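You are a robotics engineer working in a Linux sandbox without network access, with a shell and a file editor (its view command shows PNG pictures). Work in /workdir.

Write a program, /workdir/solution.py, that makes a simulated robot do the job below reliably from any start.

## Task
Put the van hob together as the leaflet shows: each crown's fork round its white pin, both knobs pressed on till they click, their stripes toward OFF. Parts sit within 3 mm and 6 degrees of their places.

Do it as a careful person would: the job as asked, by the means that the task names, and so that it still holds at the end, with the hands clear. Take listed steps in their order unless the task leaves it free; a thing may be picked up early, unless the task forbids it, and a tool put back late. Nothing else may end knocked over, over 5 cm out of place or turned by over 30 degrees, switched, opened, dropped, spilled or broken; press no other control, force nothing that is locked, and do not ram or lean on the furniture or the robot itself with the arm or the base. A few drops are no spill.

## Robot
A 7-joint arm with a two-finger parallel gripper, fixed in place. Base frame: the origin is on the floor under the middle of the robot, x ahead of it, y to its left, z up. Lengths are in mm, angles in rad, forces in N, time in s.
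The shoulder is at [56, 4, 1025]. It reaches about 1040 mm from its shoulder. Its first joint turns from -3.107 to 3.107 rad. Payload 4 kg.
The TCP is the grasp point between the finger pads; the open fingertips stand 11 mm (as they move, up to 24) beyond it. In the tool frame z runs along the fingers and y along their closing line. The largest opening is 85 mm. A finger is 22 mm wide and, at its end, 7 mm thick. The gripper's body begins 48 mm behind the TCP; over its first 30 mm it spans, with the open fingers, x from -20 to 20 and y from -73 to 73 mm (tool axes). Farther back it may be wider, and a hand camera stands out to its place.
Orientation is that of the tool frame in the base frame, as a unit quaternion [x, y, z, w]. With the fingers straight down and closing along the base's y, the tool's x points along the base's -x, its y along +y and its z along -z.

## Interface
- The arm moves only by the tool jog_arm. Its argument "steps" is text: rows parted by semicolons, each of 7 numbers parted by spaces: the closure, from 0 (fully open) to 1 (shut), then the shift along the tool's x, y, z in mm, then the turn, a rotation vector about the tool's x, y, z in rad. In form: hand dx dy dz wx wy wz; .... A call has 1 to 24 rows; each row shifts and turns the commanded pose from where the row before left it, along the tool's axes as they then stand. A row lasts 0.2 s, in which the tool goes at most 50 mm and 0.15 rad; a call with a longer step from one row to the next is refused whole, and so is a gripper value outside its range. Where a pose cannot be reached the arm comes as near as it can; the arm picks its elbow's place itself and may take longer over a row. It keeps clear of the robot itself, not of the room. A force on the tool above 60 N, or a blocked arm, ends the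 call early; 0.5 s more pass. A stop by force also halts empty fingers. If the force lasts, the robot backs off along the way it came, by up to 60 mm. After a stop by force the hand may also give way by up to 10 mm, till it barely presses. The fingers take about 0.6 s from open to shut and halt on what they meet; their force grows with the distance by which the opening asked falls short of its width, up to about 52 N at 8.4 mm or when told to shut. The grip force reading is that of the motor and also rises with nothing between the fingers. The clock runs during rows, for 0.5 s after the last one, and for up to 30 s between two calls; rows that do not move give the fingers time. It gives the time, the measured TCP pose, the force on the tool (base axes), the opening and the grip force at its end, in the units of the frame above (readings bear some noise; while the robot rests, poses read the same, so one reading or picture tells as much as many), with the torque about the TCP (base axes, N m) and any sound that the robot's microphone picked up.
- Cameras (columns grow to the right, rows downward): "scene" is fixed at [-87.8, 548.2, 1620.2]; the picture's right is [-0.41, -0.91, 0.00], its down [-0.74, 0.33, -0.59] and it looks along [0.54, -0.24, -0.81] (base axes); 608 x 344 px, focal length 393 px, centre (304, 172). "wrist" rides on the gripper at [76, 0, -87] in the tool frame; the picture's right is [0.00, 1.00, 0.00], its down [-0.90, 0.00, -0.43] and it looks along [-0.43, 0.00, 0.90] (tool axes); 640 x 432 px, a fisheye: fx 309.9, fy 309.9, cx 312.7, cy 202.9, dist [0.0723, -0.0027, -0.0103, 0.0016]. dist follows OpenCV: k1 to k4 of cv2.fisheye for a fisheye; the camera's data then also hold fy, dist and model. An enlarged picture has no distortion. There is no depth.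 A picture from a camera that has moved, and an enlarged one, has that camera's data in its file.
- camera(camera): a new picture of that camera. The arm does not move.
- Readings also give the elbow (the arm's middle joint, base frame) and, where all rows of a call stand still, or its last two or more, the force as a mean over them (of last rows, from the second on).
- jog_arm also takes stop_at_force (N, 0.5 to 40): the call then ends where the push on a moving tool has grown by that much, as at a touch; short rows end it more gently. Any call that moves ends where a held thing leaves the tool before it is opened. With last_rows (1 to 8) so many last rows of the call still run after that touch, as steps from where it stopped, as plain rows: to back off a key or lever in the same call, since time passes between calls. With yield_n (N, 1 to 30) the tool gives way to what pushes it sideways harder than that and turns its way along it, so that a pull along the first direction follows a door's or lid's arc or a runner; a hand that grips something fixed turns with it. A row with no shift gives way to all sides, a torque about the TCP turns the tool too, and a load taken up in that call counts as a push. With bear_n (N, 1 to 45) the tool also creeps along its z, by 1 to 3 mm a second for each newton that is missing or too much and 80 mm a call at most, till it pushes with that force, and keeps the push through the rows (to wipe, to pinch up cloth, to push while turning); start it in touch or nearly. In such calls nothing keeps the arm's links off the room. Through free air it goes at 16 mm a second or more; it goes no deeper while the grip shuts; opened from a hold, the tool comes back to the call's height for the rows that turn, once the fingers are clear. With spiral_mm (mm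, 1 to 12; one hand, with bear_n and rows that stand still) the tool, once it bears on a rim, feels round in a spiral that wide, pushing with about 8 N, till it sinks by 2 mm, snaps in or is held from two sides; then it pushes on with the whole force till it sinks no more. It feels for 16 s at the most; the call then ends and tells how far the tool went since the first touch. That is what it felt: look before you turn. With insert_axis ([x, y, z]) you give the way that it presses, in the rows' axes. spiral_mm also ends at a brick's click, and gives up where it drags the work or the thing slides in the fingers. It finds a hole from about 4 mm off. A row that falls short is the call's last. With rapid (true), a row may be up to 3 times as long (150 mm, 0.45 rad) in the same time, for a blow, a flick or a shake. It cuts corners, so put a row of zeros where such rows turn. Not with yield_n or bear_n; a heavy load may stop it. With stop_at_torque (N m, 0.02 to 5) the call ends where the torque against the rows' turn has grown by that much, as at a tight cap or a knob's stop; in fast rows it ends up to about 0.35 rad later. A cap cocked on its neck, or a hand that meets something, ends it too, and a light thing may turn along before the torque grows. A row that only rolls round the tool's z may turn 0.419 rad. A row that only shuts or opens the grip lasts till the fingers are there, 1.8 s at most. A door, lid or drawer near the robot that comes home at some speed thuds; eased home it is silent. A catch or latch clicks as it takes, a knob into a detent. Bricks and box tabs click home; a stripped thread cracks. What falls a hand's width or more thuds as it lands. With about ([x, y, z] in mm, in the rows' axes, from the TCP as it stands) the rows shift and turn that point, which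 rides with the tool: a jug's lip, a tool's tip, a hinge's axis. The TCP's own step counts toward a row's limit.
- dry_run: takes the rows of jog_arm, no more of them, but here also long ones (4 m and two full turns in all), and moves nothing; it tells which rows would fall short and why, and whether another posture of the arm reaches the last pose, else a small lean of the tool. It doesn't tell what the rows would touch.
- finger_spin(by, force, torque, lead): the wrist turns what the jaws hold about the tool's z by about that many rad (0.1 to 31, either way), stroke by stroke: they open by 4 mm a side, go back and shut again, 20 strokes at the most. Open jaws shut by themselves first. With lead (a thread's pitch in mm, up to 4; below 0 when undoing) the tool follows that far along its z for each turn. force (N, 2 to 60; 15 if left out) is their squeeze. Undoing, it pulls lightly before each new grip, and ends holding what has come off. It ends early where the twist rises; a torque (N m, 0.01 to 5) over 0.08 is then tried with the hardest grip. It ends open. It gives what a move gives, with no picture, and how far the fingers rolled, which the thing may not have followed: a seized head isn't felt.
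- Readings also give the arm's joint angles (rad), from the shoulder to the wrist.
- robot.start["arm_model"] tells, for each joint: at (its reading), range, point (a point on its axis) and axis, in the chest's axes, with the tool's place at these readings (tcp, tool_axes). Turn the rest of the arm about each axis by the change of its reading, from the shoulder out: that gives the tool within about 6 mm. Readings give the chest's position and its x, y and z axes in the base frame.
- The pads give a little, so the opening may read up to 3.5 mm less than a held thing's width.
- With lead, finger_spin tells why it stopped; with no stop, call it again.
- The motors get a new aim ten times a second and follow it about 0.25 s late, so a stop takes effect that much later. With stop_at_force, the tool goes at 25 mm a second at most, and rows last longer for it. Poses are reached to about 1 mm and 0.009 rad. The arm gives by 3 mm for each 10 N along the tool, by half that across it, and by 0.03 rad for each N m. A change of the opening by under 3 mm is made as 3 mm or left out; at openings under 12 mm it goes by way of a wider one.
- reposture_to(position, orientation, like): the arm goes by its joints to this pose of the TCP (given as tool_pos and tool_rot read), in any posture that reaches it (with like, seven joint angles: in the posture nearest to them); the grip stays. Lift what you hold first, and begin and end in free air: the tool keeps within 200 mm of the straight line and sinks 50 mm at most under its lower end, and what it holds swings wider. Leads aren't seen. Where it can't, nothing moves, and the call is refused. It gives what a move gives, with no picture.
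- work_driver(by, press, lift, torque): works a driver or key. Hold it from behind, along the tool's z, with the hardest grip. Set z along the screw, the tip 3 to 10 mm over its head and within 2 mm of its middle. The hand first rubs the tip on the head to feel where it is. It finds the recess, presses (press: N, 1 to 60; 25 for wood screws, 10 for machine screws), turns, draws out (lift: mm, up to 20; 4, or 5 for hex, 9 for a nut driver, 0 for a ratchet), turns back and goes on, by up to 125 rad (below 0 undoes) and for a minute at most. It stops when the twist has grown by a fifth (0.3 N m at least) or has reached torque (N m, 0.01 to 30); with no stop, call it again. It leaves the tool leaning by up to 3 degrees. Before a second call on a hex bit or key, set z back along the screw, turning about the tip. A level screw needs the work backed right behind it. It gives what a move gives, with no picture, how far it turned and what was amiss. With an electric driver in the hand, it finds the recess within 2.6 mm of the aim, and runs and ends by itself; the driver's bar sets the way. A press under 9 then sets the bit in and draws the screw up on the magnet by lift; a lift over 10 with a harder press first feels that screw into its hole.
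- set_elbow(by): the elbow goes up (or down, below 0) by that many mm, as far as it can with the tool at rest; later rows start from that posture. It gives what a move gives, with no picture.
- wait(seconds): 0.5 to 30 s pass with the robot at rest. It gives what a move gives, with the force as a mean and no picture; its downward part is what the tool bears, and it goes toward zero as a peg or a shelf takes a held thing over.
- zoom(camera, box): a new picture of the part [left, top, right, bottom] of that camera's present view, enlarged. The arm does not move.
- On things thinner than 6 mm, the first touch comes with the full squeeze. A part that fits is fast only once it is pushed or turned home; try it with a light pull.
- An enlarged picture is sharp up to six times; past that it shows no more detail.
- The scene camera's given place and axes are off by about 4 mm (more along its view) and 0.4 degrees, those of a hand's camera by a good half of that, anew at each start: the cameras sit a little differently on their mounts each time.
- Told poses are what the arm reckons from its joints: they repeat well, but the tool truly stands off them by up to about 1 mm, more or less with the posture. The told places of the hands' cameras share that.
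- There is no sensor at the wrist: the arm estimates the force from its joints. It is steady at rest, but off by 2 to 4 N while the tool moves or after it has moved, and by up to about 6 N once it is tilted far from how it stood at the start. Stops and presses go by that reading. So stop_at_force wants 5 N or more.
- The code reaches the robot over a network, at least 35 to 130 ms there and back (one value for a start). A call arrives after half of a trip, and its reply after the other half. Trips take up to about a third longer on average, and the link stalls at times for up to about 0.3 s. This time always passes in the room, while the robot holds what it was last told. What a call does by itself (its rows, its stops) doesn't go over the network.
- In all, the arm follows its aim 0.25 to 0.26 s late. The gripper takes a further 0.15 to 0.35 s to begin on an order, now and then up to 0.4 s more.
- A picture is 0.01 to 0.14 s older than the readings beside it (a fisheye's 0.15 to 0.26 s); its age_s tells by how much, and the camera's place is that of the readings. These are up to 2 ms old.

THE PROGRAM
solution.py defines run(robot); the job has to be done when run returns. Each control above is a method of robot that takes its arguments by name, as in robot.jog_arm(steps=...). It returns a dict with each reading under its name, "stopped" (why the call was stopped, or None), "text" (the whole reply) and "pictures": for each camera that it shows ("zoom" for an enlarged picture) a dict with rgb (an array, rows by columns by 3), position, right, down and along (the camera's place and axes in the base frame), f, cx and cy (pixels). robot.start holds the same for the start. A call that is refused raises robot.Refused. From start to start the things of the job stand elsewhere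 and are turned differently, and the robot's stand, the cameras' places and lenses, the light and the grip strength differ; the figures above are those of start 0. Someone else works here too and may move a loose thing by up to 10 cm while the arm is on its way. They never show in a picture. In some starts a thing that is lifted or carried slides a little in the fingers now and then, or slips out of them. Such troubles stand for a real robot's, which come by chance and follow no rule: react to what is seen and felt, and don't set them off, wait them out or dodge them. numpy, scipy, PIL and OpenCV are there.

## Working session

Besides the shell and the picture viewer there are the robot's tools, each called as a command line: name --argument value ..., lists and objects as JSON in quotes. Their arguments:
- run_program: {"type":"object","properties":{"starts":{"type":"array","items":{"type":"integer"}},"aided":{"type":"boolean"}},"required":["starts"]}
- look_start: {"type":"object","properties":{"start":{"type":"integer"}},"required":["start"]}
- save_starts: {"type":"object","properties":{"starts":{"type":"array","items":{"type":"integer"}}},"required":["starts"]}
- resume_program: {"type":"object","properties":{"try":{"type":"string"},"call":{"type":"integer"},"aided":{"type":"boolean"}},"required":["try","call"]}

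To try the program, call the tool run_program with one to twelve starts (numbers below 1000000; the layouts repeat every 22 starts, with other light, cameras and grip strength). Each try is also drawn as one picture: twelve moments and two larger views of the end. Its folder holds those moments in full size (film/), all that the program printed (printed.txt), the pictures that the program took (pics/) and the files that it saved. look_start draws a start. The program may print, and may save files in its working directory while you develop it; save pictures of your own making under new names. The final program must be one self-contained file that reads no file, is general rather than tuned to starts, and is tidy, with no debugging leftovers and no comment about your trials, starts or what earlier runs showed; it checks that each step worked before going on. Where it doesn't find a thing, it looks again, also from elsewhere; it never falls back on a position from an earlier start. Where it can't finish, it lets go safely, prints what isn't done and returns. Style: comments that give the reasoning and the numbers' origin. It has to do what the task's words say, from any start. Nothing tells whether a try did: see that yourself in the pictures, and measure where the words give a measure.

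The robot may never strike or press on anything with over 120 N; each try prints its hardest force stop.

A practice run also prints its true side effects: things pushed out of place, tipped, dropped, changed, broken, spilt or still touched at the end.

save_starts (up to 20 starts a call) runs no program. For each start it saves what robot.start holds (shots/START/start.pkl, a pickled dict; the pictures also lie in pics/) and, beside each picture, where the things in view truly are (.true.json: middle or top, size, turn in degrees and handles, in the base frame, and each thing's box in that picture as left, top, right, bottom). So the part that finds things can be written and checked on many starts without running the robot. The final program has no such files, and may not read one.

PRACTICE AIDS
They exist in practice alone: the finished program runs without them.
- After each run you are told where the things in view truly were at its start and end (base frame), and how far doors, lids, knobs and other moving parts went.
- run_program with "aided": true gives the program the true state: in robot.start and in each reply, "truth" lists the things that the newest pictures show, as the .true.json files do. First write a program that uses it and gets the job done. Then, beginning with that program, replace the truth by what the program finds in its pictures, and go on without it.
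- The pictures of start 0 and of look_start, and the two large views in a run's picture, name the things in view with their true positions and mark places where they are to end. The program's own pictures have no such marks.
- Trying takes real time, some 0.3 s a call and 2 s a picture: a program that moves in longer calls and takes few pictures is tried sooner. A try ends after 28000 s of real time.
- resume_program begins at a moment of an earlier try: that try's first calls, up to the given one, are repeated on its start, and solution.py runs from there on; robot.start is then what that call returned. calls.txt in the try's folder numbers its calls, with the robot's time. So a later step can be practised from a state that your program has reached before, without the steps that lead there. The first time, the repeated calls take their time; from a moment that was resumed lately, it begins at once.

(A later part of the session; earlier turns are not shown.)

run_program --starts '[27,1,7,13,14,17]' --aided true

```text
start 27: the program ran to its end; ended at 2211 s after 1097 calls; force stops 0; side effects: none; picture: runs/015_start27/film.png
truly, at the start (base frame, mm): large burner crown middle [687.0, -84.0, 750.0], turned 172.0 degrees; large burner lid middle [425.0, 125.0, 747.0], turned -118.0 degrees; small burner crown middle [363.0, 417.0, 750.0], turned 132.0 degrees; small burner lid middle [554.0, 12.0, 747.0], turned 131.0 degrees; pan support middle [426.0, 607.0, 764.0], turned -96.0 degrees; pan support middle [804.0, 67.0, 764.0], turned -84.0 degrees; hob knob middle [481.0, 77.0, 753.0], turned -36.0 degrees; hob knob middle [617.0, -29.0, 753.0], turned -26.0 degrees; terminal thumb nut middle [133.0, 574.0, 751.0], turned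 -45.0 degrees; terminal thumb nut middle [175.0, 617.0, 751.0], turned -45.0 degrees; terminal thumb nut middle [93.0, 614.0, 751.0], turned -45.0 degrees; terminal thumb nut middle [136.0, 656.0, 751.0], turned -45.0 degrees; terminal thumb nut middle [218.0, 659.0, 751.0], turned -45.0 degrees; terminal thumb nut middle [178.0, 699.0, 751.0], turned -45.0 degrees; copper cell link middle [35.0, 672.0, 746.0], turned -49.0 degrees; copper cell link middle [78.0, 714.0, 746.0], turned -44.0 degrees
truly, at the end (base frame, mm): large burner crown middle [484.0, 343.0, 793.0], turned -44.0 degrees; large burner lid middle [488.0, 347.0, 804.0], turned -71.0 degrees; small burner crown middle [612.0, 216.0, 793.0], turned -45.0 degrees; small burner lid middle [616.0, 220.0, 804.0], turned -16.0 degrees; pan support middle [616.0, 220.0, 798.0], turned 135.0 degrees; pan support middle [487.0, 347.0, 798.0], turned 45.0 degrees; hob knob middle [452.0, 240.0, 797.0], turned -45.0 degrees; hob knob middle [681.0, -70.0, 758.0], turned 103.0 degrees
Trying again: mess.
Trying again: mess.
Trying again: mess.
Trying again: mess.
Trying again: mess.
Trying again: mess.
Trying again: mess.
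Trying again: the arm does not get to [476. 172. 868.].
Trying again: mess.
Trying again: the fingers met something on the way down to the knob.
Trying again: the fingers met something on the way down to the knob.
Trying again: the fingers met something on the way down to the knob.
Trying again: the fingers met something on the way down to the knob.
Trying again: the fingers met something on the way down to the knob.
Trying again: the fingers met something on the way down to the knob.
Trying again: the fingers met something on the way down to the knob.
Trying again: the fingers met something on the way down to the knob.
Trying again: the fingers met something on the way down to the knob.
Stopped: the knob could not be fitted.
Not done: right knob.

start 1: the program ran to its end; ended at 820 s after 399 calls; force stops 0; side effects: none; picture: runs/015_start1/film.png
truly, at the start (base frame, mm): large burner crown middle [671.0, -37.0, 750.0], turned -125.0 degrees; large burner lid middle [455.0, 606.0, 747.0], turned 28.0 degrees; small burner crown middle [329.0, 284.0, 750.0], turned -108.0 degrees; small burner lid middle [782.0, -6.0, 747.0], turned -30.0 degrees; pan support middle [338.0, 489.0, 764.0], turned -138.0 degrees; pan support middle [895.0, 140.0, 764.0], turned 30.0 degrees; hob knob middle [494.0, 165.0, 753.0], turned 60.0 degrees; hob knob middle [581.0, 40.0, 753.0], turned 177.0 degrees; terminal thumb nut middle [168.0, 610.0, 751.0], turned -45.0 degrees; terminal thumb nut middle [211.0, 652.0, 751.0], turned -45.0 degrees; terminal thumb nut middle [129.0, 649.0, 751.0], turned -45.0 degrees; terminal thumb nut middle [253.0, 694.0, 751.0], turned -45.0 degrees; terminal thumb nut middle [171.0, 692.0, 751.0], turned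 -45.0 degrees; van hob middle [569.0, 301.0, 771.0], turned -45.0 degrees
truly, at the end (base frame, mm): large burner crown middle [633.0, 67.0, 750.0], turned -109.0 degrees; large burner lid middle [455.0, 606.0, 747.0], turned 28.0 degrees; small burner crown middle [329.0, 284.0, 750.0], turned -108.0 degrees; small burner lid middle [782.0, -6.0, 747.0], turned -30.0 degrees; pan support middle [338.0, 489.0, 764.0], turned -138.0 degrees; pan support middle [895.0, 140.0, 764.0], turned 30.0 degrees; hob knob middle [494.0, 165.0, 753.0], turned 60.0 degrees; hob knob middle [581.0, 40.0, 753.0], turned 177.0 degrees
Trying again: mess.
Stopped: no large crown is to be seen.
Not done: large crown, small crown, large lid, small lid, left pan support, right pan support, left knob, right knob.

start 7: the program ran to its end; ended at 1184 s after 663 calls; force stops 0; side effects: none; picture: runs/015_start7/film.png
truly, at the start (base frame, mm): large burner crown middle [639.0, 18.0, 750.0], turned 33.0 degrees; large burner lid middle [464.0, 214.0, 747.0], turned -135.0 degrees; small burner crown middle [580.0, 100.0, 750.0], turned -58.0 degrees; small burner lid middle [752.0, -21.0, 747.0], turned -77.0 degrees; pan support middle [434.0, 585.0, 764.0], turned -125.0 degrees; pan support middle [978.0, 194.0, 764.0], turned -109.0 degrees; hob knob middle [376.0, 368.0, 753.0], turned -31.0 degrees; hob knob middle [770.0, 99.0, 753.0], turned 7.0 degrees; van hob middle [640.0, 301.0, 771.0], turned -45.0 degrees
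truly, at the end (base frame, mm): large burner crown middle [591.0, 378.0, 793.0], turned -45.0 degrees; large burner lid middle [595.0, 382.0, 804.0], turned -71.0 degrees; small burner crown middle [718.0, 251.0, 793.0], turned -46.0 degrees; small burner lid middle [722.0, 255.0, 804.0], turned -78.0 degrees; pan support middle [594.0, 382.0, 798.0], turned 135.0 degrees; pan support middle [722.0, 255.0, 798.0], turned -45.0 degrees; hob knob middle [558.0, 275.0, 797.0], turned -45.0 degrees; hob knob middle [614.0, 219.0, 797.0], turned -45.0 degrees; van hob middle [640.0, 301.0, 771.0], turned -45.0 degrees
Trying again: mess.
Trying again: mess.
Trying again: mess.
Trying again: mess.
Trying again: mess.
Trying again: mess.
Trying again: mess.
The hob is together.

start 13: the program ran to its end; ended at 1109 s after 654 calls; force stops 0; side effects: none; picture: runs/015_start13/film.png
truly, at the start (base frame, mm): large burner crown middle [716.0, -58.0, 750.0], turned 139.0 degrees; large burner lid middle [181.0, 424.0, 747.0], turned -120.0 degrees; small burner crown middle [279.0, 249.0, 750.0], turned 11.0 degrees; small burner lid middle [690.0, 64.0, 747.0], turned 70.0 degrees; pan support middle [358.0, 516.0, 764.0], turned 100.0 degrees; pan support middle [855.0, 115.0, 764.0], turned 144.0 degrees; hob knob middle [278.0, 386.0, 753.0], turned -67.0 degrees; hob knob middle [547.0, -17.0, 753.0], turned -67.0 degrees; van hob middle [534.0, 265.0, 771.0], turned -45.0 degrees
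truly, at the end (base frame, mm): large burner crown middle [483.0, 343.0, 793.0], turned -46.0 degrees; large burner lid middle [488.0, 347.0, 804.0], turned 127.0 degrees; small burner crown middle [612.0, 216.0, 793.0], turned -44.0 degrees; small burner lid middle [616.0, 219.0, 804.0], turned 116.0 degrees; pan support middle [487.0, 346.0, 798.0], turned 135.0 degrees; pan support middle [616.0, 219.0, 798.0], turned 135.0 degrees; hob knob middle [452.0, 240.0, 797.0], turned -45.0 degrees; hob knob middle [508.0, 183.0, 797.0], turned -45.0 degrees; van hob middle [534.0, 265.0, 771.0], turned -45.0 degrees
Trying again: mess.
Trying again: mess.
Trying again: mess.
Trying again: mess.
Trying again: mess.
Trying again: mess.
Trying again: mess.
The hob is together.

start 14: the program ran to its end; ended at 940 s after 487 calls; force stops 0; side effects: none; picture: runs/015_start14/film.png
truly, at the start (base frame, mm): large burner crown middle [783.0, 111.0, 750.0], turned 16.0 degrees; large burner lid middle [211.0, 446.0, 747.0], turned -106.0 degrees; small burner crown middle [354.0, 289.0, 750.0], turned 66.0 degrees; small burner lid middle [691.0, -23.0, 747.0], turned -116.0 degrees; pan support middle [343.0, 617.0, 764.0], turned -46.0 degrees; pan support middle [910.0, 169.0, 764.0], turned -133.0 degrees; hob knob middle [346.0, 425.0, 753.0], turned -111.0 degrees; hob knob middle [786.0, -36.0, 753.0], turned 82.0 degrees; van hob middle [569.0, 301.0, 771.0], turned -45.0 degrees
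truly, at the end (base frame, mm): large burner crown middle [519.0, 378.0, 793.0], turned -44.0 degrees; large burner lid middle [211.0, 446.0, 747.0], turned -106.0 degrees; small burner crown middle [381.0, 319.0, 756.0], turned 76.0 degrees; small burner lid middle [691.0, -23.0, 747.0], turned -116.0 degrees; pan support middle [343.0, 617.0, 764.0], turned -46.0 degrees; pan support middle [910.0, 169.0, 764.0], turned -133.0 degrees; hob knob middle [346.0, 425.0, 753.0], turned -111.0 degrees; hob knob middle [786.0, -36.0, 753.0], turned 82.0 degrees
Trying again: mess.
Trying again: the fingers closed to 34.4 mm, which is not the small crown.
Trying again: mess.
Stopped: no small crown is to be seen.
Not done: small crown, large lid, small lid, left pan support, right pan support, left knob, right knob.

start 17: the program ran to its end; ended at 1274 s after 721 calls; force stops 0; side effects: none; picture: runs/015_start17/film.png
truly, at the start (base frame, mm): large burner crown middle [678.0, 117.0, 750.0], turned 111.0 degrees; large burner lid middle [125.0, 484.0, 747.0], turned -159.0 degrees; small burner crown middle [247.0, 483.0, 750.0], turned -111.0 degrees; small burner lid middle [784.0, 69.0, 747.0], turned 107.0 degrees; pan support middle [368.0, 662.0, 764.0], turned 68.0 degrees; pan support middle [839.0, 224.0, 764.0], turned -112.0 degrees; hob knob middle [353.0, 238.0, 753.0], turned 152.0 degrees; hob knob middle [650.0, 24.0, 753.0], turned -33.0 degrees
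truly, at the end (base frame, mm): large burner crown middle [484.0, 414.0, 793.0], turned -45.0 degrees; large burner lid middle [488.0, 418.0, 804.0], turned -90.0 degrees; small burner crown middle [612.0, 286.0, 793.0], turned -46.0 degrees; small burner lid middle [616.0, 291.0, 804.0], turned -121.0 degrees; pan support middle [616.0, 290.0, 798.0], turned 45.0 degrees; pan support middle [489.0, 417.0, 798.0], turned -135.0 degrees; hob knob middle [452.0, 310.0, 797.0], turned -45.0 degrees; hob knob middle [508.0, 254.0, 797.0], turned -45.0 degrees; van hob middle [534.0, 336.0, 771.0], turned -45.0 degrees
Trying again: mess.
Trying again: the arm stopped: stopped in row 16: the held thing left the tool; the commanded pose is now the measured one.
Trying again: mess.
Trying again: the fingers closed to 38.4 mm, which is not the small lid.
Trying again: mess.
Trying again: mess.
Trying again: mess.
Trying again: mess.
The hob is together.
```

```bash
cd /workdir && F='see_seat|convey|sits True|PRINT Trying|back_off| lower '; tail -62 runs/015_start27/dev.txt | grep -Ev "$F" | cut -c1-200 | head -34; echo ------; grep -Ev "$F" runs/015_start1/dev.txt | cut -c1-200 | head -24; echo ------; grep -Ev "$F" runs/015_start14/dev.txt | cut -c1-200 | head -42
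```

```text
1637.6 fallen_sightings v160 round [680. -70. 741.]: (680,-69) (624,74) (540,-105) (548,78) cpu 306
1654.5 rest_fit knob v161 at (680,-69,740) [m0.10 t0.13 l0][m0.42 t0.69 l86] -> None
1661.8 rest_fit knob v162 at (624,74,740) [m0.06 t0.03 l0][m0.18 t0.29 l106] -> None
1669.4 rest_fit knob v163 at (540,-105,740) [m0.05 t0.16 l0][m0.28 t0.70 l128] -> None
1676.9 rest_fit knob v164 at (548,78,740) [m0.04 t0.03 l0][m0.23 t0.42 l36] -> None
1732.0 survey knob:0.46(689,-72) knob:0.30(221,664)
1740.3 rest_fit knob v174 at (685,-68,740) [m0.15 t0.16 l0][m0.86 t0.87 l90] -> (693.0 -67.3 759.1 y105.2 l89.8)
1740.3 way_to_seat heading 180 tilt -15 twist 12 width 12 j7 3.1
1758.5 TROUBLE in take the fingers met something on the way down to the knob
1780.6 fallen_sightings v176 round [680. -70. 741.]: (680,-69) (624,74) (552,78) (540,-105) (624,-189) cpu 345
1798.1 rest_fit knob v177 at (680,-69,740) [m0.10 t0.12 l0][m0.86 t0.64 l90] -> (692.9 -67.4 759.1 y103.9 l89.9)
1798.1 way_to_seat heading 180 tilt -15 twist 12 width 12 j7 3.1
1815.3    call jog_arm stopped in row 6: touch |  F [3.2, 2.3, 0.2] gap 24.3 at [655.1, -80.5, 769.2]
1816.4 TROUBLE in take the fingers met something on the way down to the knob
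1838.8 fallen_sightings v179 round [680. -70. 741.]: (680,-70) (532,-98) (612,65) (588,-162) (548,77) cpu 364
1856.0 rest_fit knob v180 at (680,-70,740) [m0.14 t0.20 l0][m0.20 t0.17 l128] -> None
1864.2 rest_fit knob v181 at (532,-98,740) [m0.08 t0.02 l0][m0.24 t0.65 l127] -> None
1872.4 rest_fit knob v182 at (612,65,740) [m0.07 t0.20 l0][m0.24 t0.83 l124] -> None
1881.2 rest_fit knob v183 at (588,-162,740) [m0.05 t0.08 l0][m0.26 t0.79 l126] -> None
1889.3 rest_fit knob v184 at (548,77,740) [m0.06 t0.13 l0][m0.29 t0.38 l46] -> None
1929.7 survey knob:0.44(689,-72) knob:0.33(212,664)
1939.2 rest_fit knob v193 at (685,-68,740) [m0.13 t0.16 l0][m0.86 t0.88 l90] -> (692.9 -67.3 759.1 y105.1 l89.8)
1939.2 way_to_seat heading 180 tilt -15 twist 12 width 12 j7 3.1
1956.9    call jog_arm stopped in row 6: touch |  F [1.6, 1.5, 1.9] gap 24.0 at [655.9, -80.9, 768.8]
1958.0 TROUBLE in take the fingers met something on the way down to the knob
1978.7 fallen_sightings v195 round [680. -70. 741.]: (548,78) (680,-69) (620,74) (532,-97) (640,-197) cpu 408
1996.3 rest_fit knob v196 at (548,78,740) [m0.08 t0.04 l0][m0.28 t0.05 l87] -> None
2004.0 rest_fit knob v197 at (680,-69,740) [m0.12 t0.20 l0][m0.86 t0.69 l90] -> (693.2 -67.3 759.1 y-76.4 l89.9)
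2004.0 way_to_seat heading -0 tilt -15 twist 12 width 12 j7 3.1
2021.3    call jog_arm stopped in row 7: touch |  F [2.0, 1.9, 2.6] gap 23.5 at [655.1, -81.7, 770.0]
2022.4 TROUBLE in take the fingers met something on the way down to the knob
2046.1 fallen_sightings v199 round [680. -70. 741.]: (680,-70) (624,77) (548,77) (540,-102) (632,-194) cpu 432
2063.1 rest_fit knob v200 at (680,-70,740) [m0.09 t0.12 l0][m0.43 t0.63 l86] -> None
2071.2 rest_fit knob v201 at (624,77,740) [m0.07 t0.02 l0][m0.24 t0.83 l131] -> None
------
  28.8 learn_hob (587.1 318.1 783.4 y-45.1 l0.0) mount [ 2.14 -0.49  0.06 -0.2  -0.13  0.24]
  52.5 survey small lid:0.69(782,-5) large lid:0.67(455,606) pan support:0.65(337,488) knob:0.63(581,40) large crown:0.57(675,-39) pan support:0.57(894,140) knob:0.56(494,164) small crown:0.52(334,282
  59.8 rest_fit large crown v10 at (675,-39,741) [m0.98 t0.82 l0] -> (676.1 -39.8 742.1 y145.1 l0.0)
  59.8 way_to_seat heading -165 tilt 5 twist 0 width 52 j7 -0.3
  78.2 see_held v12 m0.86 n259 moved [-0.3   0.27 -0.59  0.3   0.47  0.5 ] turn 0.42 0.0 fits 2
  78.2 take m0.87 d[ 0.05 -0.09 -0.75  0.1  -0.11  0.2 ] gap 52.0 grip 28
  83.4 #### MESS path large crown dropped at [634.63  75.02 795.  ]
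  99.7 fallen_sightings v13 round [635.  75. 741.]: (638,66) (774,-9) (506,166) (490,22) (510,154) (746,194) (594,38) cpu 12
 111.4 rest_fit large crown v14 at (638,66,741) [m0.97 t0.80 l0][m0.95 t0.81 l0] -> None
 117.7 rest_fit large crown v15 at (490,22,741) [m0.06 t0.09 l0][m0.23 t0.02 l84] -> None
 124.5 rest_fit large crown v16 at (746,194,741) [m0.07 t0.08 l0][m0.08 t0.15 l14] -> None
 130.4 rest_fit large crown v17 at (662,110,741) [m0.10 t0.22 l0][m0.11 t0.32 l22] -> None
 136.7 rest_fit large crown v18 at (774,-9,741) [m0.09 t0.03 l0][m0.20 t0.03 l26] -> None
 143.2 rest_fit large crown v19 at (506,166,741) [m0.08 t0.05 l0][m0.12 t0.05 l10] -> None
 148.1 rest_fit large crown v20 at (510,154,741) [m0.08 t0.02 l0][m0.22 t0.17 l89] -> None
 153.7 rest_fit large crown v21 at (594,38,741) [m0.10 t0.12 l0][m0.20 t0.14 l40] -> None
 160.0 rest_fit large crown v23 at (638,64,741) [m0.94 t0.82 l0][m0.95 t0.82 l0] -> None
 169.0 rest_fit large crown v25 at (455,606,741) [m0.72 t0.02 l0][m0.72 t0.02 l0] -> None
 187.9 survey small lid:0.69(782,-5) large lid:0.68(453,604) pan support:0.66(337,488) knob:0.59(581,40) large crown:0.58(638,65) pan support:0.56(894,140) knob:0.55(494,164) small crown:0.50(334,282)
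 194.6 rest_fit large crown v31 at (638,65,741) [m0.97 t0.82 l0][m0.97 t0.81 l0] -> None
 204.0 rest_fit large crown v33 at (453,604,741) [m0.71 t0.02 l0][m0.72 t0.02 l12] -> None
 244.7 survey large lid:0.70(455,606) small lid:0.65(782,-5) pan support:0.60(894,140) small crown:0.59(334,282) large crown:0.56(638,65) knob:0.53(494,164) knob:0.51(581,40) pan support:0.49(337,488)
 252.2 rest_fit large crown v43 at (638,65,741) [m0.96 t0.82 l0][m0.96 t0.82 l0] -> None
 261.9 rest_fit large crown v45 at (455,606,741) [m0.72 t0.02 l0][m0.73 t0.02 l11] -> None
------
  29.8 learn_hob (587.1 318.4 782.5 y-44.8 l0.0) mount [ 2.13 -2.19  3.19 -0.    0.02 -0.24]
  53.0 survey small lid:0.73(690,-21) large lid:0.72(211,446) knob:0.63(345,425) pan support:0.61(343,616) knob:0.59(786,-35) large crown:0.55(780,117) pan support:0.51(909,170) small crown:0.50(350,2
  59.8 rest_fit large crown v10 at (780,117,740) [m0.98 t0.76 l0] -> (781.6 116.5 741.3 y-74.2 l0.0)
  59.8 way_to_seat heading 45 tilt 10 twist 0 width 52 j7 -0.8
  77.0 see_held v12 m0.87 n262 moved [ 0.32  0.15 -0.3  -0.18  0.33 -0.44] turn 0.83 0.0 fits 2
  77.0 take m0.90 d[ 0.59  0.6  -0.75 -0.08  0.03 -0.39] gap 51.9 grip 34
  83.8 #### MESS high large crown dropped at [660.09 153.13 840.24]
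  90.3    call jog_arm  | out of reach, approached as far as the arm can: row 5 (row 5: joint 6 at its end (1 is at the shoulder); short by 21.0 mm and 0.0 rad) F [-1.3, 1.9, -0.8] gap 78.4 at [613.4,
 101.1 fallen_sightings v13 round [660. 154. 782.]: (652,157) (736,241) (600,137) (692,141) (548,145) (752,197) (572,121) cpu 11
 112.3 rest_fit large crown v14 at (652,157,781) [m0.78 t0.66 l0][m0.79 t0.65 l2] -> (651.3 157.4 782.8 y-91.4 l0.1)
 112.3 way_to_seat heading 165 tilt 0 twist 0 width 52 j7 1.0
 130.4 see_held v16 m0.70 n211 moved [ 0.    0.6   0.29 -0.12 -0.31 -0.36] turn 0.47 -0.0 fits 5
 130.4 take m0.74 d[-0.04  0.07 -0.65 -0.08 -0.12 -0.07] gap 51.9 grip 34
 146.3 see_held v17 m0.71 n213 moved [-0.37  0.03  0.11  0.01  0.35  0.04] turn 0.47 -0.0 fits 5
 153.9    call jog_arm stopped in row 14: touch |  F [-0.8, 0.7, 0.8] gap 51.9 at [523.0, 381.6, 813.2]
 159.0 fit_part === done large crown cpu 15
 172.2 rest_fit small crown v21 at (350,291,740) [m0.97 t0.84 l0] -> (349.3 291.4 741.0 y-23.9 l0.0)
 172.2 way_to_seat heading -165 tilt 0 twist 0 width 41 j7 2.2
 189.2 TROUBLE in take the fingers closed to 34.4 mm, which is not the small crown
 206.4 fallen_sightings v23 round [349. 291. 740.]: (309,363) (345,419) (269,223) (209,439) (257,251) (401,323) (321,355) cpu 22
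 215.3 rest_fit small crown v24 at (309,363,740) [m0.96 t0.83 l0] -> (308.9 363.7 741.1 y-19.0 l0.3)
 215.3 way_to_seat heading 165 tilt 5 twist 0 width 41 j7 1.8
 233.2 see_held v26 m0.88 n263 moved [-0.25  0.32 -0.53  0.26 -0.31 -0.2 ] turn 0.61 -0.0 fits 2
 233.2 take m0.92 d[-0.29  0.16 -0.61  0.04 -0.16 -0.  ] gap 40.5 grip 29
 239.9 #### MESS high small crown dropped at [382.26 328.08 840.82]
 256.6 fallen_sightings v27 round [382. 329. 740.]: (346,420) (262,200) (374,316) (298,212) (266,244) (518,376) (474,228) cpu 30
 266.5 rest_fit small crown v28 at (374,316,740) [m0.20 t0.44 l0][m0.26 t0.37 l1] -> None
 272.0 rest_fit small crown v29 at (298,212,740) [m0.11 t0.08 l0][m0.13 t0.06 l17] -> None
 278.1 rest_fit small crown v30 at (266,244,740) [m0.11 t0.19 l0][m0.24 t0.07 l93] -> None
 283.4 rest_fit small crown v31 at (474,228,740) [m0.05 t0.14 l0][m0.07 t0.23 l18] -> None
 288.9 rest_fit small crown v32 at (406,296,740) [m0.10 t0.40 l0][m0.13 t0.16 l91] -> None
 294.0 rest_fit small crown v33 at (414,284,740) [m0.10 t0.28 l0][m0.13 t0.30 l14] -> None
 300.2 rest_fit small crown v34 at (234,428,740) [m0.03 t0.04 l0][m0.15 t0.05 l40] -> None
 305.6 rest_fit small crown v35 at (346,420,740) [m0.10 t0.02 l0][m0.20 t0.02 l27] -> None
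 314.0 rest_fit small crown v37 at (692,-22,740) [m0.70 t0.01 l0][m0.69 t0.01 l8] -> None
 329.4 survey small lid:0.75(690,-21) large lid:0.72(211,446) knob:0.63(345,425) knob:0.60(786,-35) pan support:0.60(343,616) pan support:0.52(909,170) small crown:0.33(374,318) knob:0.32(248,699) kno
 373.5 survey small lid:0.72(690,-21) large lid:0.71(211,446) pan support:0.68(343,616) knob:0.58(786,-35) pan support:0.56(909,170) knob:0.51(345,425) small crown:0.34(374,318) knob:0.31(613,650) lar
 383.8 rest_fit small crown v54 at (692,-22,740) [m0.70 t0.01 l0][m0.70 t0.01 l0] -> None
 390.7 fallen_sightings v55 round [467. 198. 740.]: (371,321) (347,141) (383,317) (347,105) (539,161) (399,285) (339,169) cpu 67
 401.3 rest_fit small crown v56 at (371,321,740) [m0.15 t0.37 l0][m0.28 t0.42 l26] -> None
 407.1 rest_fit small crown v57 at (347,141,740) [m0.09 t0.04 l0][m0.08 t0.04 l29] -> None
 412.8 rest_fit small crown v58 at (383,317,740) [m0.15 t0.39 l0][m0.28 t0.27 l10] -> None
```

```bash
cd /workdir && ls && wc -l src/*.py && ls runs | tail -20 && mkdir -p bak/src_015 && cp src/*.py bak/src_015/
```

```text
__pycache__
bak
dev
pics
runs
shots
solution.py
src
start0
   80 src/a_head.py
  219 src/b_shapes.py
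  214 src/c_vision.py
  140 src/d_arm.py
   47 src/e_eye.py
  142 src/f_find.py
  225 src/g_bench.py
  351 src/h_job.py
 1418 total
013_start17
013_start2
013_start4
013_start6
013_start7
013_start9
014_start22
014_start23
014_start24
014_start25
014_start26
014_start27
014_start28
014_start30
015_start1
015_start13
015_start14
015_start17
015_start27
015_start7
```

```bash
cd /workdir && cat src/a_head.py src/b_shapes.py src/c_vision.py
```

```text
"""Put the van hob together: crowns, lids, pan supports, knobs (the leaflet's order).

Every part is handled the same way: find it, grip it, see how it lies in the fingers, see its seat
from the same spot, lower it by feel, let go and look whether it sits right.
Lengths are in mm; angles are in degrees unless they are called rad. A pose is a 4x4 matrix.
"""
import collections
import functools
import itertools
import re

import cv2
import numpy as np
from scipy.ndimage import distance_transform_edt, gaussian_filter1d, map_coordinates, maximum_filter
from scipy.optimize import least_squares
from scipy.spatial import cKDTree
from scipy.spatial.transform import Rotation


class Trouble(Exception):
    """A step did not work; the text says what was seen or felt."""


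# ---------------------------------------------------------------------------------------- poses

def pose(place=(0, 0, 0), axes=None):
    T = np.eye(4)
    T[:3, 3] = place
    if axes is not None:
        T[:3, :3] = axes
    return T


def turn(axis, angle):
    return pose(axes=Rotation.from_euler(axis, angle, degrees=True).as_matrix())


def flat(x, y, z, yaw):
    return pose((x, y, z)) @ turn('z', yaw)


def nudge(d):
    """The pose for a shift d[:3] and a rotation vector d[3:] (degrees)."""
    return pose(d[:3], Rotation.from_rotvec(np.radians(d[3:])).as_matrix())


def offset(A, B):
    """The six numbers d with A @ nudge(d) = B."""
    D = inv(A) @ B
    return np.r_[D[:3, 3], np.degrees(Rotation.from_matrix(D[:3, :3]).as_rotvec())]


def inv(T):
    return pose(-T[:3, :3].T @ T[:3, 3], T[:3, :3].T)


def carry(T, points):
    return np.asarray(points, float) @ T[:3, :3].T + T[:3, 3]


def lifted(T, by):
    return pose((0, 0, by)) @ T


def yaw_of(T):
    return np.degrees(np.arctan2(T[1, 0], T[0, 0]))


def lean_of(T):
    return np.degrees(np.arccos(np.clip(T[2, 2], -1, 1)))


def wrap(angle, period=360.0):
    return (angle + period / 2) % period - period / 2


def hand_pose(place, heading, tilt):
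    """Fingers down, the camera toward `heading`, the fingertips swung that way by `tilt`."""
    return flat(*place, heading) @ turn('x', 180) @ turn('y', tilt)


# --------------------------------------------------------------------------------------- shapes

def circle(r, z, x=0.0, y=0.0, n=32):
    a = np.arange(n) * 2 * np.pi / n
    return np.c_[x + r * np.cos(a), y + r * np.sin(a), np.full(n, float(z))]


def lathe(*profile, x=0.0, y=0.0, n=32):
    """A convex round body from (radius, height) pairs."""
    return np.vstack([circle(r, z, x, y, n) for r, z in profile])


def block(xs, ys, zs, bevel=0.0):
    corners = np.array(list(itertools.product(xs, ys, zs)), float)
    if not bevel:
        return corners
    inward = np.sign(corners.mean(0) - corners) * bevel
    return np.vstack([corners + inward * (1 - axis) for axis in np.eye(3)])


class Shape:
    """What a camera can see of a thing: the outline of its convex `solids`, and `marks` on its faces.
    A sign tells which side of an edge is the brighter: +1 outside, -1 inside, 0 either."""

    def __init__(self, solids, sign, marks=()):
        self.solids, self.sign, self.marks = solids, sign, marks

    def at(self, T):
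        return [carry(T, s) for s in self.solids]


# A closed line that counts when it is seen from within `cone` degrees of the way it is facing.
Mark = collections.namedtuple('Mark', 'line sign facing cone', defaults=[72])
UP, DOWN = (0, 0, 1), (0, 0, -1)


# All sizes below were measured on enlarged pictures. A part's origin is the middle of its
# underside, with z up and x toward its fork, its stripe or one of its bars.

def crown_shape(r, spigot, bore):
    # The prongs' sides mirror the table, so only their top faces show.
    prongs = [block((r - 2, r + 11.1), (3.2 * s, 5.8 * s), (11.8, 12.7)) for s in (-1, 1)]
    # The rim has as many flame slots as its radius has millimetres.
    slot = [(r, -0.9, 14.8), (r, 0.9, 14.8), (r, 0.9, 19.6), (r, -0.9, 19.6)]
    slots = [Mark(carry(T, slot), 1, T[:3, 0], 45) for T in (turn('z', 90 + 360 * k / r) for k in range(r))]
    return Shape([lathe((r, 9), (r, 20)), lathe((spigot - 0.8, 0), (spigot, 0.8), (spigot, 9))] + prongs, 0,
                 [Mark(circle(r, 20), 0, UP), Mark(circle(bore, 20), 0, UP),
                  Mark(circle(spigot - 0.8, 0), -1, DOWN), Mark(circle(bore - 1, 0), 0, DOWN)] + slots)


def lid_shape(r, spigot):
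    return Shape([lathe((r, 6), (r, 12), (r - 2, 14)), lathe((spigot, 0), (spigot, 6))], 1,
                 [Mark(circle(r - 2, 14), 0, UP), Mark(circle(spigot - 0.7, 0), -1, DOWN)])


def knob_shape():
    stripe = np.array([[2.1, -1.5, 26.1], [16, -1.5, 26.1], [16, 1.5, 26.1], [2.1, 1.5, 26.1]])
    return Shape([lathe((18, 0), (18, 12)), block((-17.2, 17.2), (-6, 6), (11, 26), 1.8)], 1,
                 [Mark(stripe, -1, UP), Mark(circle(4.6, 0), 0, DOWN)])


def support_shape():
    hoop = np.array([circle(r, z, n=40) for r in (64, 68) for z in (10, 15)])
    solids = [hoop[:, [k, (k + 1) % 40]].reshape(-1, 3) for k in range(40)]
    for quarter in (turn('z', 90 * k) for k in range(4)):
        solids.append(carry(quarter, lathe((1.8, 0), (3, 1.5), (3, 41), x=66, n=12)))
        solids.append(carry(quarter, block((22, 68.5), (-2, 2), (40, 49), 0.8)))
    return Shape(solids, 1)


# The hob's origin lies midway between the burners, level with the eight black grommets that take
# the supports' legs; x runs to the small burner and y from the knobs to the back.
HOB_HEIGHT = 42.4
HOB_BOX = block((-190, 190), (-135, 85), (-HOB_HEIGHT, -0.5))
GROMMETS = np.array([(x + dx, dy, 0) for x in (-90, 90)
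                     for dx in (-46.67, 46.67) for dy in (-46.67, 46.67)])
SPINDLES = np.array([(-40, -101, 0), (40, -101, 0)], float)
# What stands on its plate, as cylinders (x, y, radius, top): spindles, burner cups and white pins.
FIXTURES = [(-40, -101, 9, 13), (40, -101, 9, 13), (-90, 0, 26, 10), (90, 0, 20, 10),
            (-90, -33, 2, 20), (90, -27, 2, 20)]
HOB = Shape([lathe((7.5, 0), (7.5, -0.4), x=x, y=y, n=24) for x, y, _ in GROMMETS], 1)


def fingertip(gap):
    """How far the fingertips stand beyond the TCP: they swing on 57.5 mm links."""
    return np.sqrt(57.5 ** 2 - (gap / 2 - 5.7) ** 2) - 33.3


def hand_solids(gap):
    """The gripper in the tool frame, a little oversize: palm, pads, finger backs and links."""
    tip, y = fingertip(gap), gap / 2
    solids = [block((-20, 20), (-40, 40), (-80, -52)), block((-38, 38), (-45, 45), (-140, -74))]
    for s in (-1, 1):
        def slab(x, inner, outer, *zs):
            return block((-x, x), (s * inner, s * outer), zs)
        solids += [slab(11.3, y - 0.2, y + 7.5, tip - 38, tip + 0.3),
                   np.vstack([slab(8, y + 1, y + 9, tip - 5), slab(10, y + 1, y + 17, tip - 39, tip - 22)]),
                   np.vstack([slab(20, y + 1, y + 13, tip - 38), slab(20, 6, 22, -64)]),
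                   np.vstack([slab(15, y + 1, y + 32, tip - 42, tip - 52), slab(15, 30, 72, -72)])]
    return solids


class Grip:
    """A way to hold a part where it is `width` thick, with the fingertips at `tip` in its frame.
    An upright hand reaches only some 720 mm out, so far parts need a tilted or twisted one;
    `cost` prefers the plainest. `take` and `hold` are tool poses in the part's frame."""

    def __init__(self, cost, width, tip, heading, tilt, twist=0):
        self.cost, self.width, self.opening = cost, width, width + 12
        self.hold = hand_pose(tip, heading, tilt) @ pose((0, 0, -fingertip(width)))
        # A twisted hand leans round a fin or bar, which then squares itself between the fingers.
        self.take = pose(tip) @ turn('x', twist) @ inv(pose(tip)) @ self.hold


def corner(tilt):
    """How far the lower corner of a tilted finger, 22 mm wide, lies under the middle of its tip."""
    return 11 * abs(np.sin(np.radians(tilt)))


class Kind:
    """A kind of part. It fits in a cylinder of `radius` and `height`, looks the same every `period`
    degrees (0: all round) and starts to enter its seat `entry` mm above it. From above it shows
    the round edges `rings` (radius, height). After a fall it may lie tipped over by one of `leans`,
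    and is looked for with each of `spins` about its own axis; it is then taken by its `rim`
    (width, height, headings)."""

    def __init__(self, name, shape, radius, height, period, entry, rings, grips, leans, spins, rim=(0, 0, ())):
        self.name, self.shape, self.radius, self.height = name, shape, radius, height
        self.period, self.entry, self.rings = period, entry, rings
        self.leans, self.spins, self.rim = leans, spins, rim
        self.grips = sorted(grips, key=lambda grip: grip.cost)
        self.turns = [turn('z', a) for a in range(0, 360, period or 15)]
        self.points = np.unique(np.vstack(shape.solids).round(), axis=0)

    def spread(self, shift, height, lean):
        return shift, shift, height, lean, lean, 5 if self.period else 0.01

    def middle(self, T):
        return carry(T, (0, 0, self.height / 2))

    def agrees(self, T, seat):
        """Whether the pose T is that of the seat, well within the 3 mm and 6 degrees allowed."""
        d = offset(seat, T)
        askew = wrap(d[5], self.period) if self.period else 0
        return np.linalg.norm(d[:3]) < 2.5 and np.hypot(lean_of(inv(seat) @ T), askew) < 5

    def resting(self, attitude, place):
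        """The pose in which the part, turned like `attitude`, touches a level floor at `place`."""
        return pose(place - np.r_[self.middle(attitude)[:2], carry(attitude, self.points)[:, 2].min()]) @ attitude

    def attitudes(self, leans, step):
        """The part tipped by these angles to every side, `step` degrees apart, with each of its spins."""
        return [turn('z', side) @ turn('y', lean) @ turn('z', spin)
                for lean in leans for side in range(0, 360 if lean % 180 else 1, step) for spin in self.spins]

    def rim_grips(self):
        """Grips across the rim from all round. A rim that lies flat on the table is reached only by
        a corner of the pads."""
        width, z, headings = self.rim
        return [Grip(cost, width, carry(hand_pose((0, 0, z), heading, tilt), (aside, 0, beyond)), heading, tilt)
                for cost, aside, beyond in ((0, 0, 8), (0.5, 5, 5), (0.5, -5, 5), (1, 8, 3), (1, -8, 3))
                for heading in headings for tilt in range(-180, 180, 10)]


def crown(name, r, spigot, bore):
    # The rim grips as if it had twelve sides, with a corner at the fork. Its flats, 15 and 45
    # degrees from there, hold it from turning and keep the fork clear of the fingers.
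    width, flats = 2 * r * np.cos(np.pi / 12), (-45, -15, 15, 45, 135, 165, 195, 225)
    tilts = range(-15, 36, 5)
    grips = [Grip(abs(wrap(side, 180)) / 60 + abs(tilt - 15) / 30, width, (0, 0, 10), side, tilt)
             for side in flats for tilt in tilts]
    # Close beside something there may be room only for a grip along the fork.
    grips += [Grip(3 + abs(tilt) / 30, 2 * r + 11, (5.5, 0, 3.5 + corner(tilt)), side, tilt)
              for side in (-90, 90) for tilt in tilts if abs(tilt) <= 20]
    return Kind(name, crown_shape(r, spigot, bore), r + 11, 20, 360, 10.2, [(r, 20), (bore, 20)], grips,
                (90, 180), (175, 180, 185), (width, 12, flats))


def lid(name, r, spigot):
    # The rim lies only 6 to 12 mm over the table.
    grips = [Grip(abs(tilt - 15) / 20, 2 * r, (0, 0, max(5.5, 2 + corner(tilt))), 0, tilt) for tilt in range(0, 36, 5)]
    return Kind(name, lid_shape(r, spigot), r, 14, 0, 6, [(r, 10)], grips, [180], [0], (2 * r, 7.5, [0]))


def support():
    # By a bar near its inner end, where the support balances best and the fingers still miss the lid.
    grips = [Grip(abs(tilt - 20) / 30 + abs(twist) / 4, 4, (-35, 0, 38), 0, tilt, twist)
             for tilt in range(10, 56, 5) for twist in range(-20, 21, 4)]
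    return Kind('pan support', support_shape(), 69, 49, 90, 8.7, [(64, 12.5), (68.5, 12.5)], grips, [30], (0, 30, 60))


def knob():
    # By the fin, with the fingertips just over the skirt, on which they can bear to push it home;
    # by the skirt itself where there is no room for that.
    tilts = range(-20, 21, 5)
    grips = [Grip(abs(tilt) / 10 + abs(twist) / 4, 12, (0, 0, 13 + corner(tilt) + abs(twist) / 10), side, tilt, twist)
             for side in (0, 180) for tilt in tilts for twist in range(-12, 13, 4)]
    grips += [Grip(5 + abs(tilt) / 10, 36, (0, 0, 3 + corner(tilt)), side, tilt)
              for side in range(0, 360, 15) for tilt in tilts]
    return Kind('knob', knob_shape(), 18, 26, 360, 11, [(18, 8)], grips,
                (90, 130, 180), range(0, 180, 30), (36, 6, range(0, 360, 15)))


LARGE_CROWN, SMALL_CROWN = crown('large crown', 27, 18.8, 12.9), crown('small crown', 21, 13.8, 9.9)
LARGE_LID, SMALL_LID = lid('large lid', 28, 11), lid('small lid', 22, 8)
SUPPORT, KNOB = support(), knob()
KINDS = LARGE_CROWN, SMALL_CROWN, LARGE_LID, SMALL_LID, SUPPORT, KNOB

# The leaflet's steps, with each part's seat in the hob's frame. The pins stand in front of the
# burners (-y), the grommets diagonally round them, and the OFF marks behind the spindles (+y).
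STEPS = [('large crown', LARGE_CROWN, flat(-90, 0, 0.8, -90)),
         ('small crown', SMALL_CROWN, flat(90, 0, 0.8, -90)),
         ('large lid', LARGE_LID, flat(-90, 0, 14.3, 0)),
         ('small lid', SMALL_LID, flat(90, 0, 14.3, 0)),
         ('left pan support', SUPPORT, flat(-90, 0, -8.8, 45)),
         ('right pan support', SUPPORT, flat(90, 0, -8.8, 45)),
         ('left knob', KNOB, flat(-40, -101, 1.7, 90)),
         ('right knob', KNOB, flat(40, -101, 1.7, 90))]

# --------------------------------------------------------------------------------------- vision

class View:
    """One picture with its camera. `mount` corrects the camera's told pose, in its own axes."""

    def __init__(self, pic, mount):
        self.rgb = np.asarray(pic['rgb'], np.float32)
        axes = Rotation.from_matrix(np.c_[pic['right'], pic['down'], pic['along']]).as_matrix()
        self.told = pose(pic['position'], axes)
        self.camera = self.told @ mount
        self.f, self.centre = pic['f'], np.array([pic['cx'], pic['cy']]) - 0.5
        self.dist = pic.get('dist')
        self.hidden = np.zeros(self.rgb.shape[:2], np.uint8)
        self._slopes = {}

    def project(self, points, camera=None):
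        Q = carry(inv(self.camera if camera is None else camera), points)
        if self.dist is None:
            return self.centre + self.f * Q[..., :2] / np.maximum(Q[..., 2:], 1.0)
        r = np.hypot(Q[..., 0], Q[..., 1]) + 1e-9
        return self.centre + self.f * Q[..., :2] * (self._bend(np.arctan2(r, Q[..., 2])) / r)[..., None]

    def _bend(self, a):
        a = np.minimum(a, 1.6)
        return a * np.polyval([*self.dist[::-1], 1.0], a * a)

    def rays(self, uv):
        q = (np.asarray(uv, float) - self.centre) / self.f
        r = np.linalg.norm(q, axis=-1, keepdims=True) + 1e-9
        grid = np.linspace(0, 1.5, 300)
        a = np.arctan(r) if self.dist is None else np.interp(r, self._bend(grid), grid)
        return np.concatenate([q / r * np.sin(a), np.cos(a)], -1) @ self.camera[:3, :3].T

    def on_plane(self, uv, z):
        d = self.rays(uv)
        return self.camera[:3, 3] + d * (z - self.camera[2, 3]) / np.minimum(d[..., 2:], -0.05)

    def scale(self, point):
        """Pixels per mm at a point."""
        return self.f / np.linalg.norm(point - self.camera[:3, 3])

    def read(self, image, uv, outside=0.0):
        grid = np.asarray(uv, np.float32).reshape(-1, 2)
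        rows = -(-len(grid) // 1000)     # cv2.remap takes no long single row
        grid = np.resize(grid, (rows, 1000, 2))
        got = cv2.remap(image, grid, None, cv2.INTER_LINEAR, borderValue=(outside,) * 4)
        return got.reshape(rows * 1000, -1)[:uv.size // 2].reshape(uv.shape[:-1] + image.shape[2:])

    def clear(self, uv):
        """Which of these pixels lie in the picture and are not hidden."""
        return self.read(self.hidden, uv, 255) == 0

    def cover(self, solids, grow=0):
        mask = np.zeros_like(self.hidden)
        for s in solids:
            hull = cv2.convexHull(np.clip(self.project(s), -8000, 8000).astype(np.float32))
            cv2.fillConvexPoly(mask, np.round(hull * 16).astype(np.int32), 255, shift=4)
        if grow:
            mask = cv2.dilate(mask, cv2.getStructuringElement(cv2.MORPH_ELLIPSE, (2 * grow + 1,) * 2))
        return mask

    def hide(self, solids, grow=4):
        self.hidden |= self.cover(solids, grow)

    def slopes(self, blur):
        """The colours' change per pixel to the right and down, and their local mean."""
        if blur not in self._slopes:
            soft = cv2.GaussianBlur(self.rgb, (0, 0), blur)
            self._slopes[blur] = [cv2.Sobel(soft, -1, 1, 0) / 8, cv2.Sobel(soft, -1, 0, 1) / 8, soft]
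        return self._slopes[blur]

    def contrast(self, uv, normal, sign, blur):
        """Height of the step across the edge at uv, and that height as a share of the brightness.
        A step along the edge, or one the wrong way round, counts against it."""
        gx, gy, soft = (self.read(image, uv) for image in self.slopes(blur))
        nx, ny = normal[..., :1], normal[..., 1:]
        across, along = gx * nx + gy * ny, gy * nx - gx * ny
        step = np.where(sign == 0, np.abs(across).mean(-1), sign * across.mean(-1))
        step = (step - 0.7 * np.abs(along).mean(-1)) * blur * 2.5    # 2.5 = sqrt(2 pi)
        return step, step / (soft.mean(-1) + 30)


def edge_points(view, shape, T, count=260):
    """Points on the shape's visible edges (its own frame), with their pixel normals and signs."""
    outline = view.cover(shape.at(T))
    loops = [(s[cv2.convexHull(view.project(carry(T, s)).astype(np.float32), returnPoints=False)[:, 0]],
              shape.sign, True) for s in shape.solids]
    eye = carry(inv(T), view.camera[:3, 3])
    loops += [(mark.line, mark.sign, False) for mark in shape.marks
              if eye @ mark.facing > np.linalg.norm(eye) * np.cos(np.radians(mark.cone))]
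    points, normals, signs = [], [], []
    for line, sign, outer in loops:
        uv = view.project(carry(T, line))
        side = np.roll(uv, -1, 0) - uv
        length = np.linalg.norm(side, axis=1) + 1e-9
        start = np.r_[0, np.cumsum(length)]
        s = np.arange(1.0, start[-1], 2.0)
        k = np.searchsorted(start, s) - 1
        part = ((s - start[k]) / length[k])[:, None]
        hand = np.sign(np.sum(uv[:, 0] * side[:, 1] - uv[:, 1] * side[:, 0]))
        normal = hand * side[k][:, ::-1] * (1, -1) / length[k, None]
        at = uv[k] + part * side[k]
        seen = view.clear(at)
        if outer and len(at):
            seen &= (view.read(outline, at + 2 * normal) < 128) & (view.read(outline, at + 5 * normal) < 128)
        points.append((line[k] + part * (np.roll(line, -1, 0) - line)[k])[seen])
        normals.append(normal[seen])
        signs.append(np.full(seen.sum(), sign))
    points, normals, signs = np.vstack(points), np.vstack(normals), np.concatenate(signs)
    keep = np.linspace(0, len(points) - 1, min(count, len(points))).astype(int)
    return points[keep], normals[keep], signs[keep]


def edge_scores(view, edges, poses, slack):
    """For each pose, how clearly (0 to 1) the picture shows each edge point to within `slack` mm."""
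    points, normals, signs = edges
    blur = float(np.clip(round(0.5 * slack * view.scale(poses[0, :3, 3])), 1, 8))
    uv = view.project(np.einsum('kij,nj->kni', poses[:, :3, :3], points) + poses[:, None, :3, 3])
    return np.clip(view.contrast(uv, normals, signs, blur)[1] / 0.35, 0, 1) * view.clear(uv)


def best_shift(view, shape, T, shifts, slack):
    """The score and the pose for that shift of T whose edges the picture shows best."""
    edges = edge_points(view, shape, T, 160)
    if len(edges[0]) < 20:
        return 0.0, T
    scores = edge_scores(view, edges, shifts @ T, slack).mean(1)
    return scores.max(), shifts[scores.argmax()] @ T


def best_turn(view, shape, T, span, stay):
    """The score and the pose for the best turn of T about its own axis, by up to `span` either way;
    each degree costs `stay`. Only edges that move across themselves count (fork, stripe, bars):
    among all the round ones they would weigh too little to tell one prong from the other."""
    fine = np.arange(-5, 5.1, 0.5)
    turns = np.array([turn('z', a) for a in fine])
    best = 0.0, T
    for angle in range(5 - span, span, 10):
        middle = T @ turn('z', angle)
        points, normals, signs = edge_points(view, shape, middle, 1000)
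        motion = view.project(carry(middle @ turn('z', 1), points)) - view.project(carry(middle, points))
        telling = np.abs((motion * normals).sum(1)) > 0.5 * np.linalg.norm(motion, axis=1)
        if telling.sum() > 10:
            scores = edge_scores(view, (points[telling], normals[telling], signs[telling]), middle @ turns, 0.5)
            scores = scores.sum(1) / (telling.sum() + 15) - stay * np.abs(angle + fine)  # 15: few match by chance
            best = max(best, (scores.max(), middle @ turns[scores.argmax()]), key=lambda b: b[0])
    return best


class Fit:
    """A pose refined on a picture's edges. `match` is the share of visible edge points that found
    their edge; `points`, `pixels` and `normals` are those pairs."""

    def __init__(self, view, shape, T, spread, reach=2.0, prior=None, count=300):
        # `spread` is the doubt in each of the six numbers of nudge(), about `prior`.
        prior = T if prior is None else prior
        self.pose, self.match, self.points = T, 0.0, np.zeros((0, 3))
        per_mm = view.scale(T[:3, 3])
        close = max(0.2 * per_mm, 0.7)      # an edge within 0.2 mm, or 0.7 px, counts as found
        for width in np.maximum(reach * per_mm * np.array([1, 0.5, 0.25, 0]), 3 * close):
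            points, normals, signs = edge_points(view, shape, self.pose, count)
            if len(points) < 20:
                self.match = 0.0
                return
            base = view.project(carry(self.pose, points))
            peaks, strength = self._peaks(view, base, normals, signs, width)
            for tolerance in np.geomspace(max(width / 2, close), max(width / 5, close / 1.5), 4):
                moved = ((view.project(carry(self.pose, points)) - base) * normals).sum(1)
                worth = strength / (1 + ((peaks - moved[:, None]) / tolerance) ** 2)
                pick = np.arange(len(points)), worth.argmax(1)
                miss = peaks[pick] - moved
                weight = strength[pick] / (1 + (miss / tolerance) ** 2) ** 2 / tolerance ** 2
                self._step(view, points, normals, miss, weight, prior, spread)
        found = (strength[pick] > 0) & (np.abs(miss) < close)
        self.match = found.mean()
        self.points, self.normals = points[found], normals[found]
        self.pixels = (base + peaks[pick][:, None] * normals)[found]
        self.found, self.tried = found, points

    @staticmethod
    def _peaks(view, base, normals, signs, width):
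        """Steps in brightness along each normal: how far out they lie, and their weight (0 to 1)."""
        s = np.arange(-width - 1, width + 1.1, 0.5)
        uv = base[:, None] + s[None, :, None] * normals[:, None]
        step, share = view.contrast(uv, normals[:, None], signs[:, None], 1.0)
        step = gaussian_filter1d(step, 1.0, axis=1)
        left, mid, right = step[:, :-2], step[:, 1:-1], step[:, 2:]
        top = (mid > left) & (mid >= right) & (share[:, 1:-1] > 0.045) & view.clear(uv[:, 1:-1])
        where = s[1:-1] + 0.25 * (left - right) / np.minimum(left - 2 * mid + right, -1e-6)
        # Grain makes small steps everywhere; one far weaker than its neighbour is not the edge.
        top &= mid > 0.2 * mid.max(1, keepdims=True)
        return np.where(top, where, 1e3), np.clip(share[:, 1:-1] / 0.3, 0, 1) * top

    def _step(self, view, points, normals, miss, weight, prior, spread):
        now = view.project(carry(self.pose, points))
        J = np.array([((view.project(carry(self.pose @ nudge(d), points)) - now) * normals).sum(1)
                      for d in 0.01 * np.eye(6)]).T / 0.01
        hold = np.diag(1 / np.square(spread))
        weight = weight * 0.25              # neighbouring points err alike, so they count less
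        A = J.T @ (J * weight[:, None]) + hold
        self.doubt = np.sqrt(np.diag(np.linalg.inv(A)))
        d = np.linalg.solve(A, J.T @ (weight * miss) + hold @ offset(self.pose, prior))
        self.pose = self.pose @ nudge(d)


def locate(view, shape, guesses, span, spread, axes=np.eye(3)[:2], refine=3, worth=lambda fit: fit.match):
    """The best fit near any of the guessed poses, each tried up to `span` along two axes."""
    pitch = max(span / 6, 1.5)
    steps = np.arange(-span, span + 0.1, pitch)
    shifts = np.array([pose(np.array(d) @ axes) for d in itertools.product(steps, steps)])
    ranked = sorted((best_shift(view, shape, T, shifts, pitch) for T in guesses), key=lambda s: -s[0])
    return max((Fit(view, shape, T, spread, reach=1.5 * pitch) for _, T in ranked[:refine]), key=worth)
```

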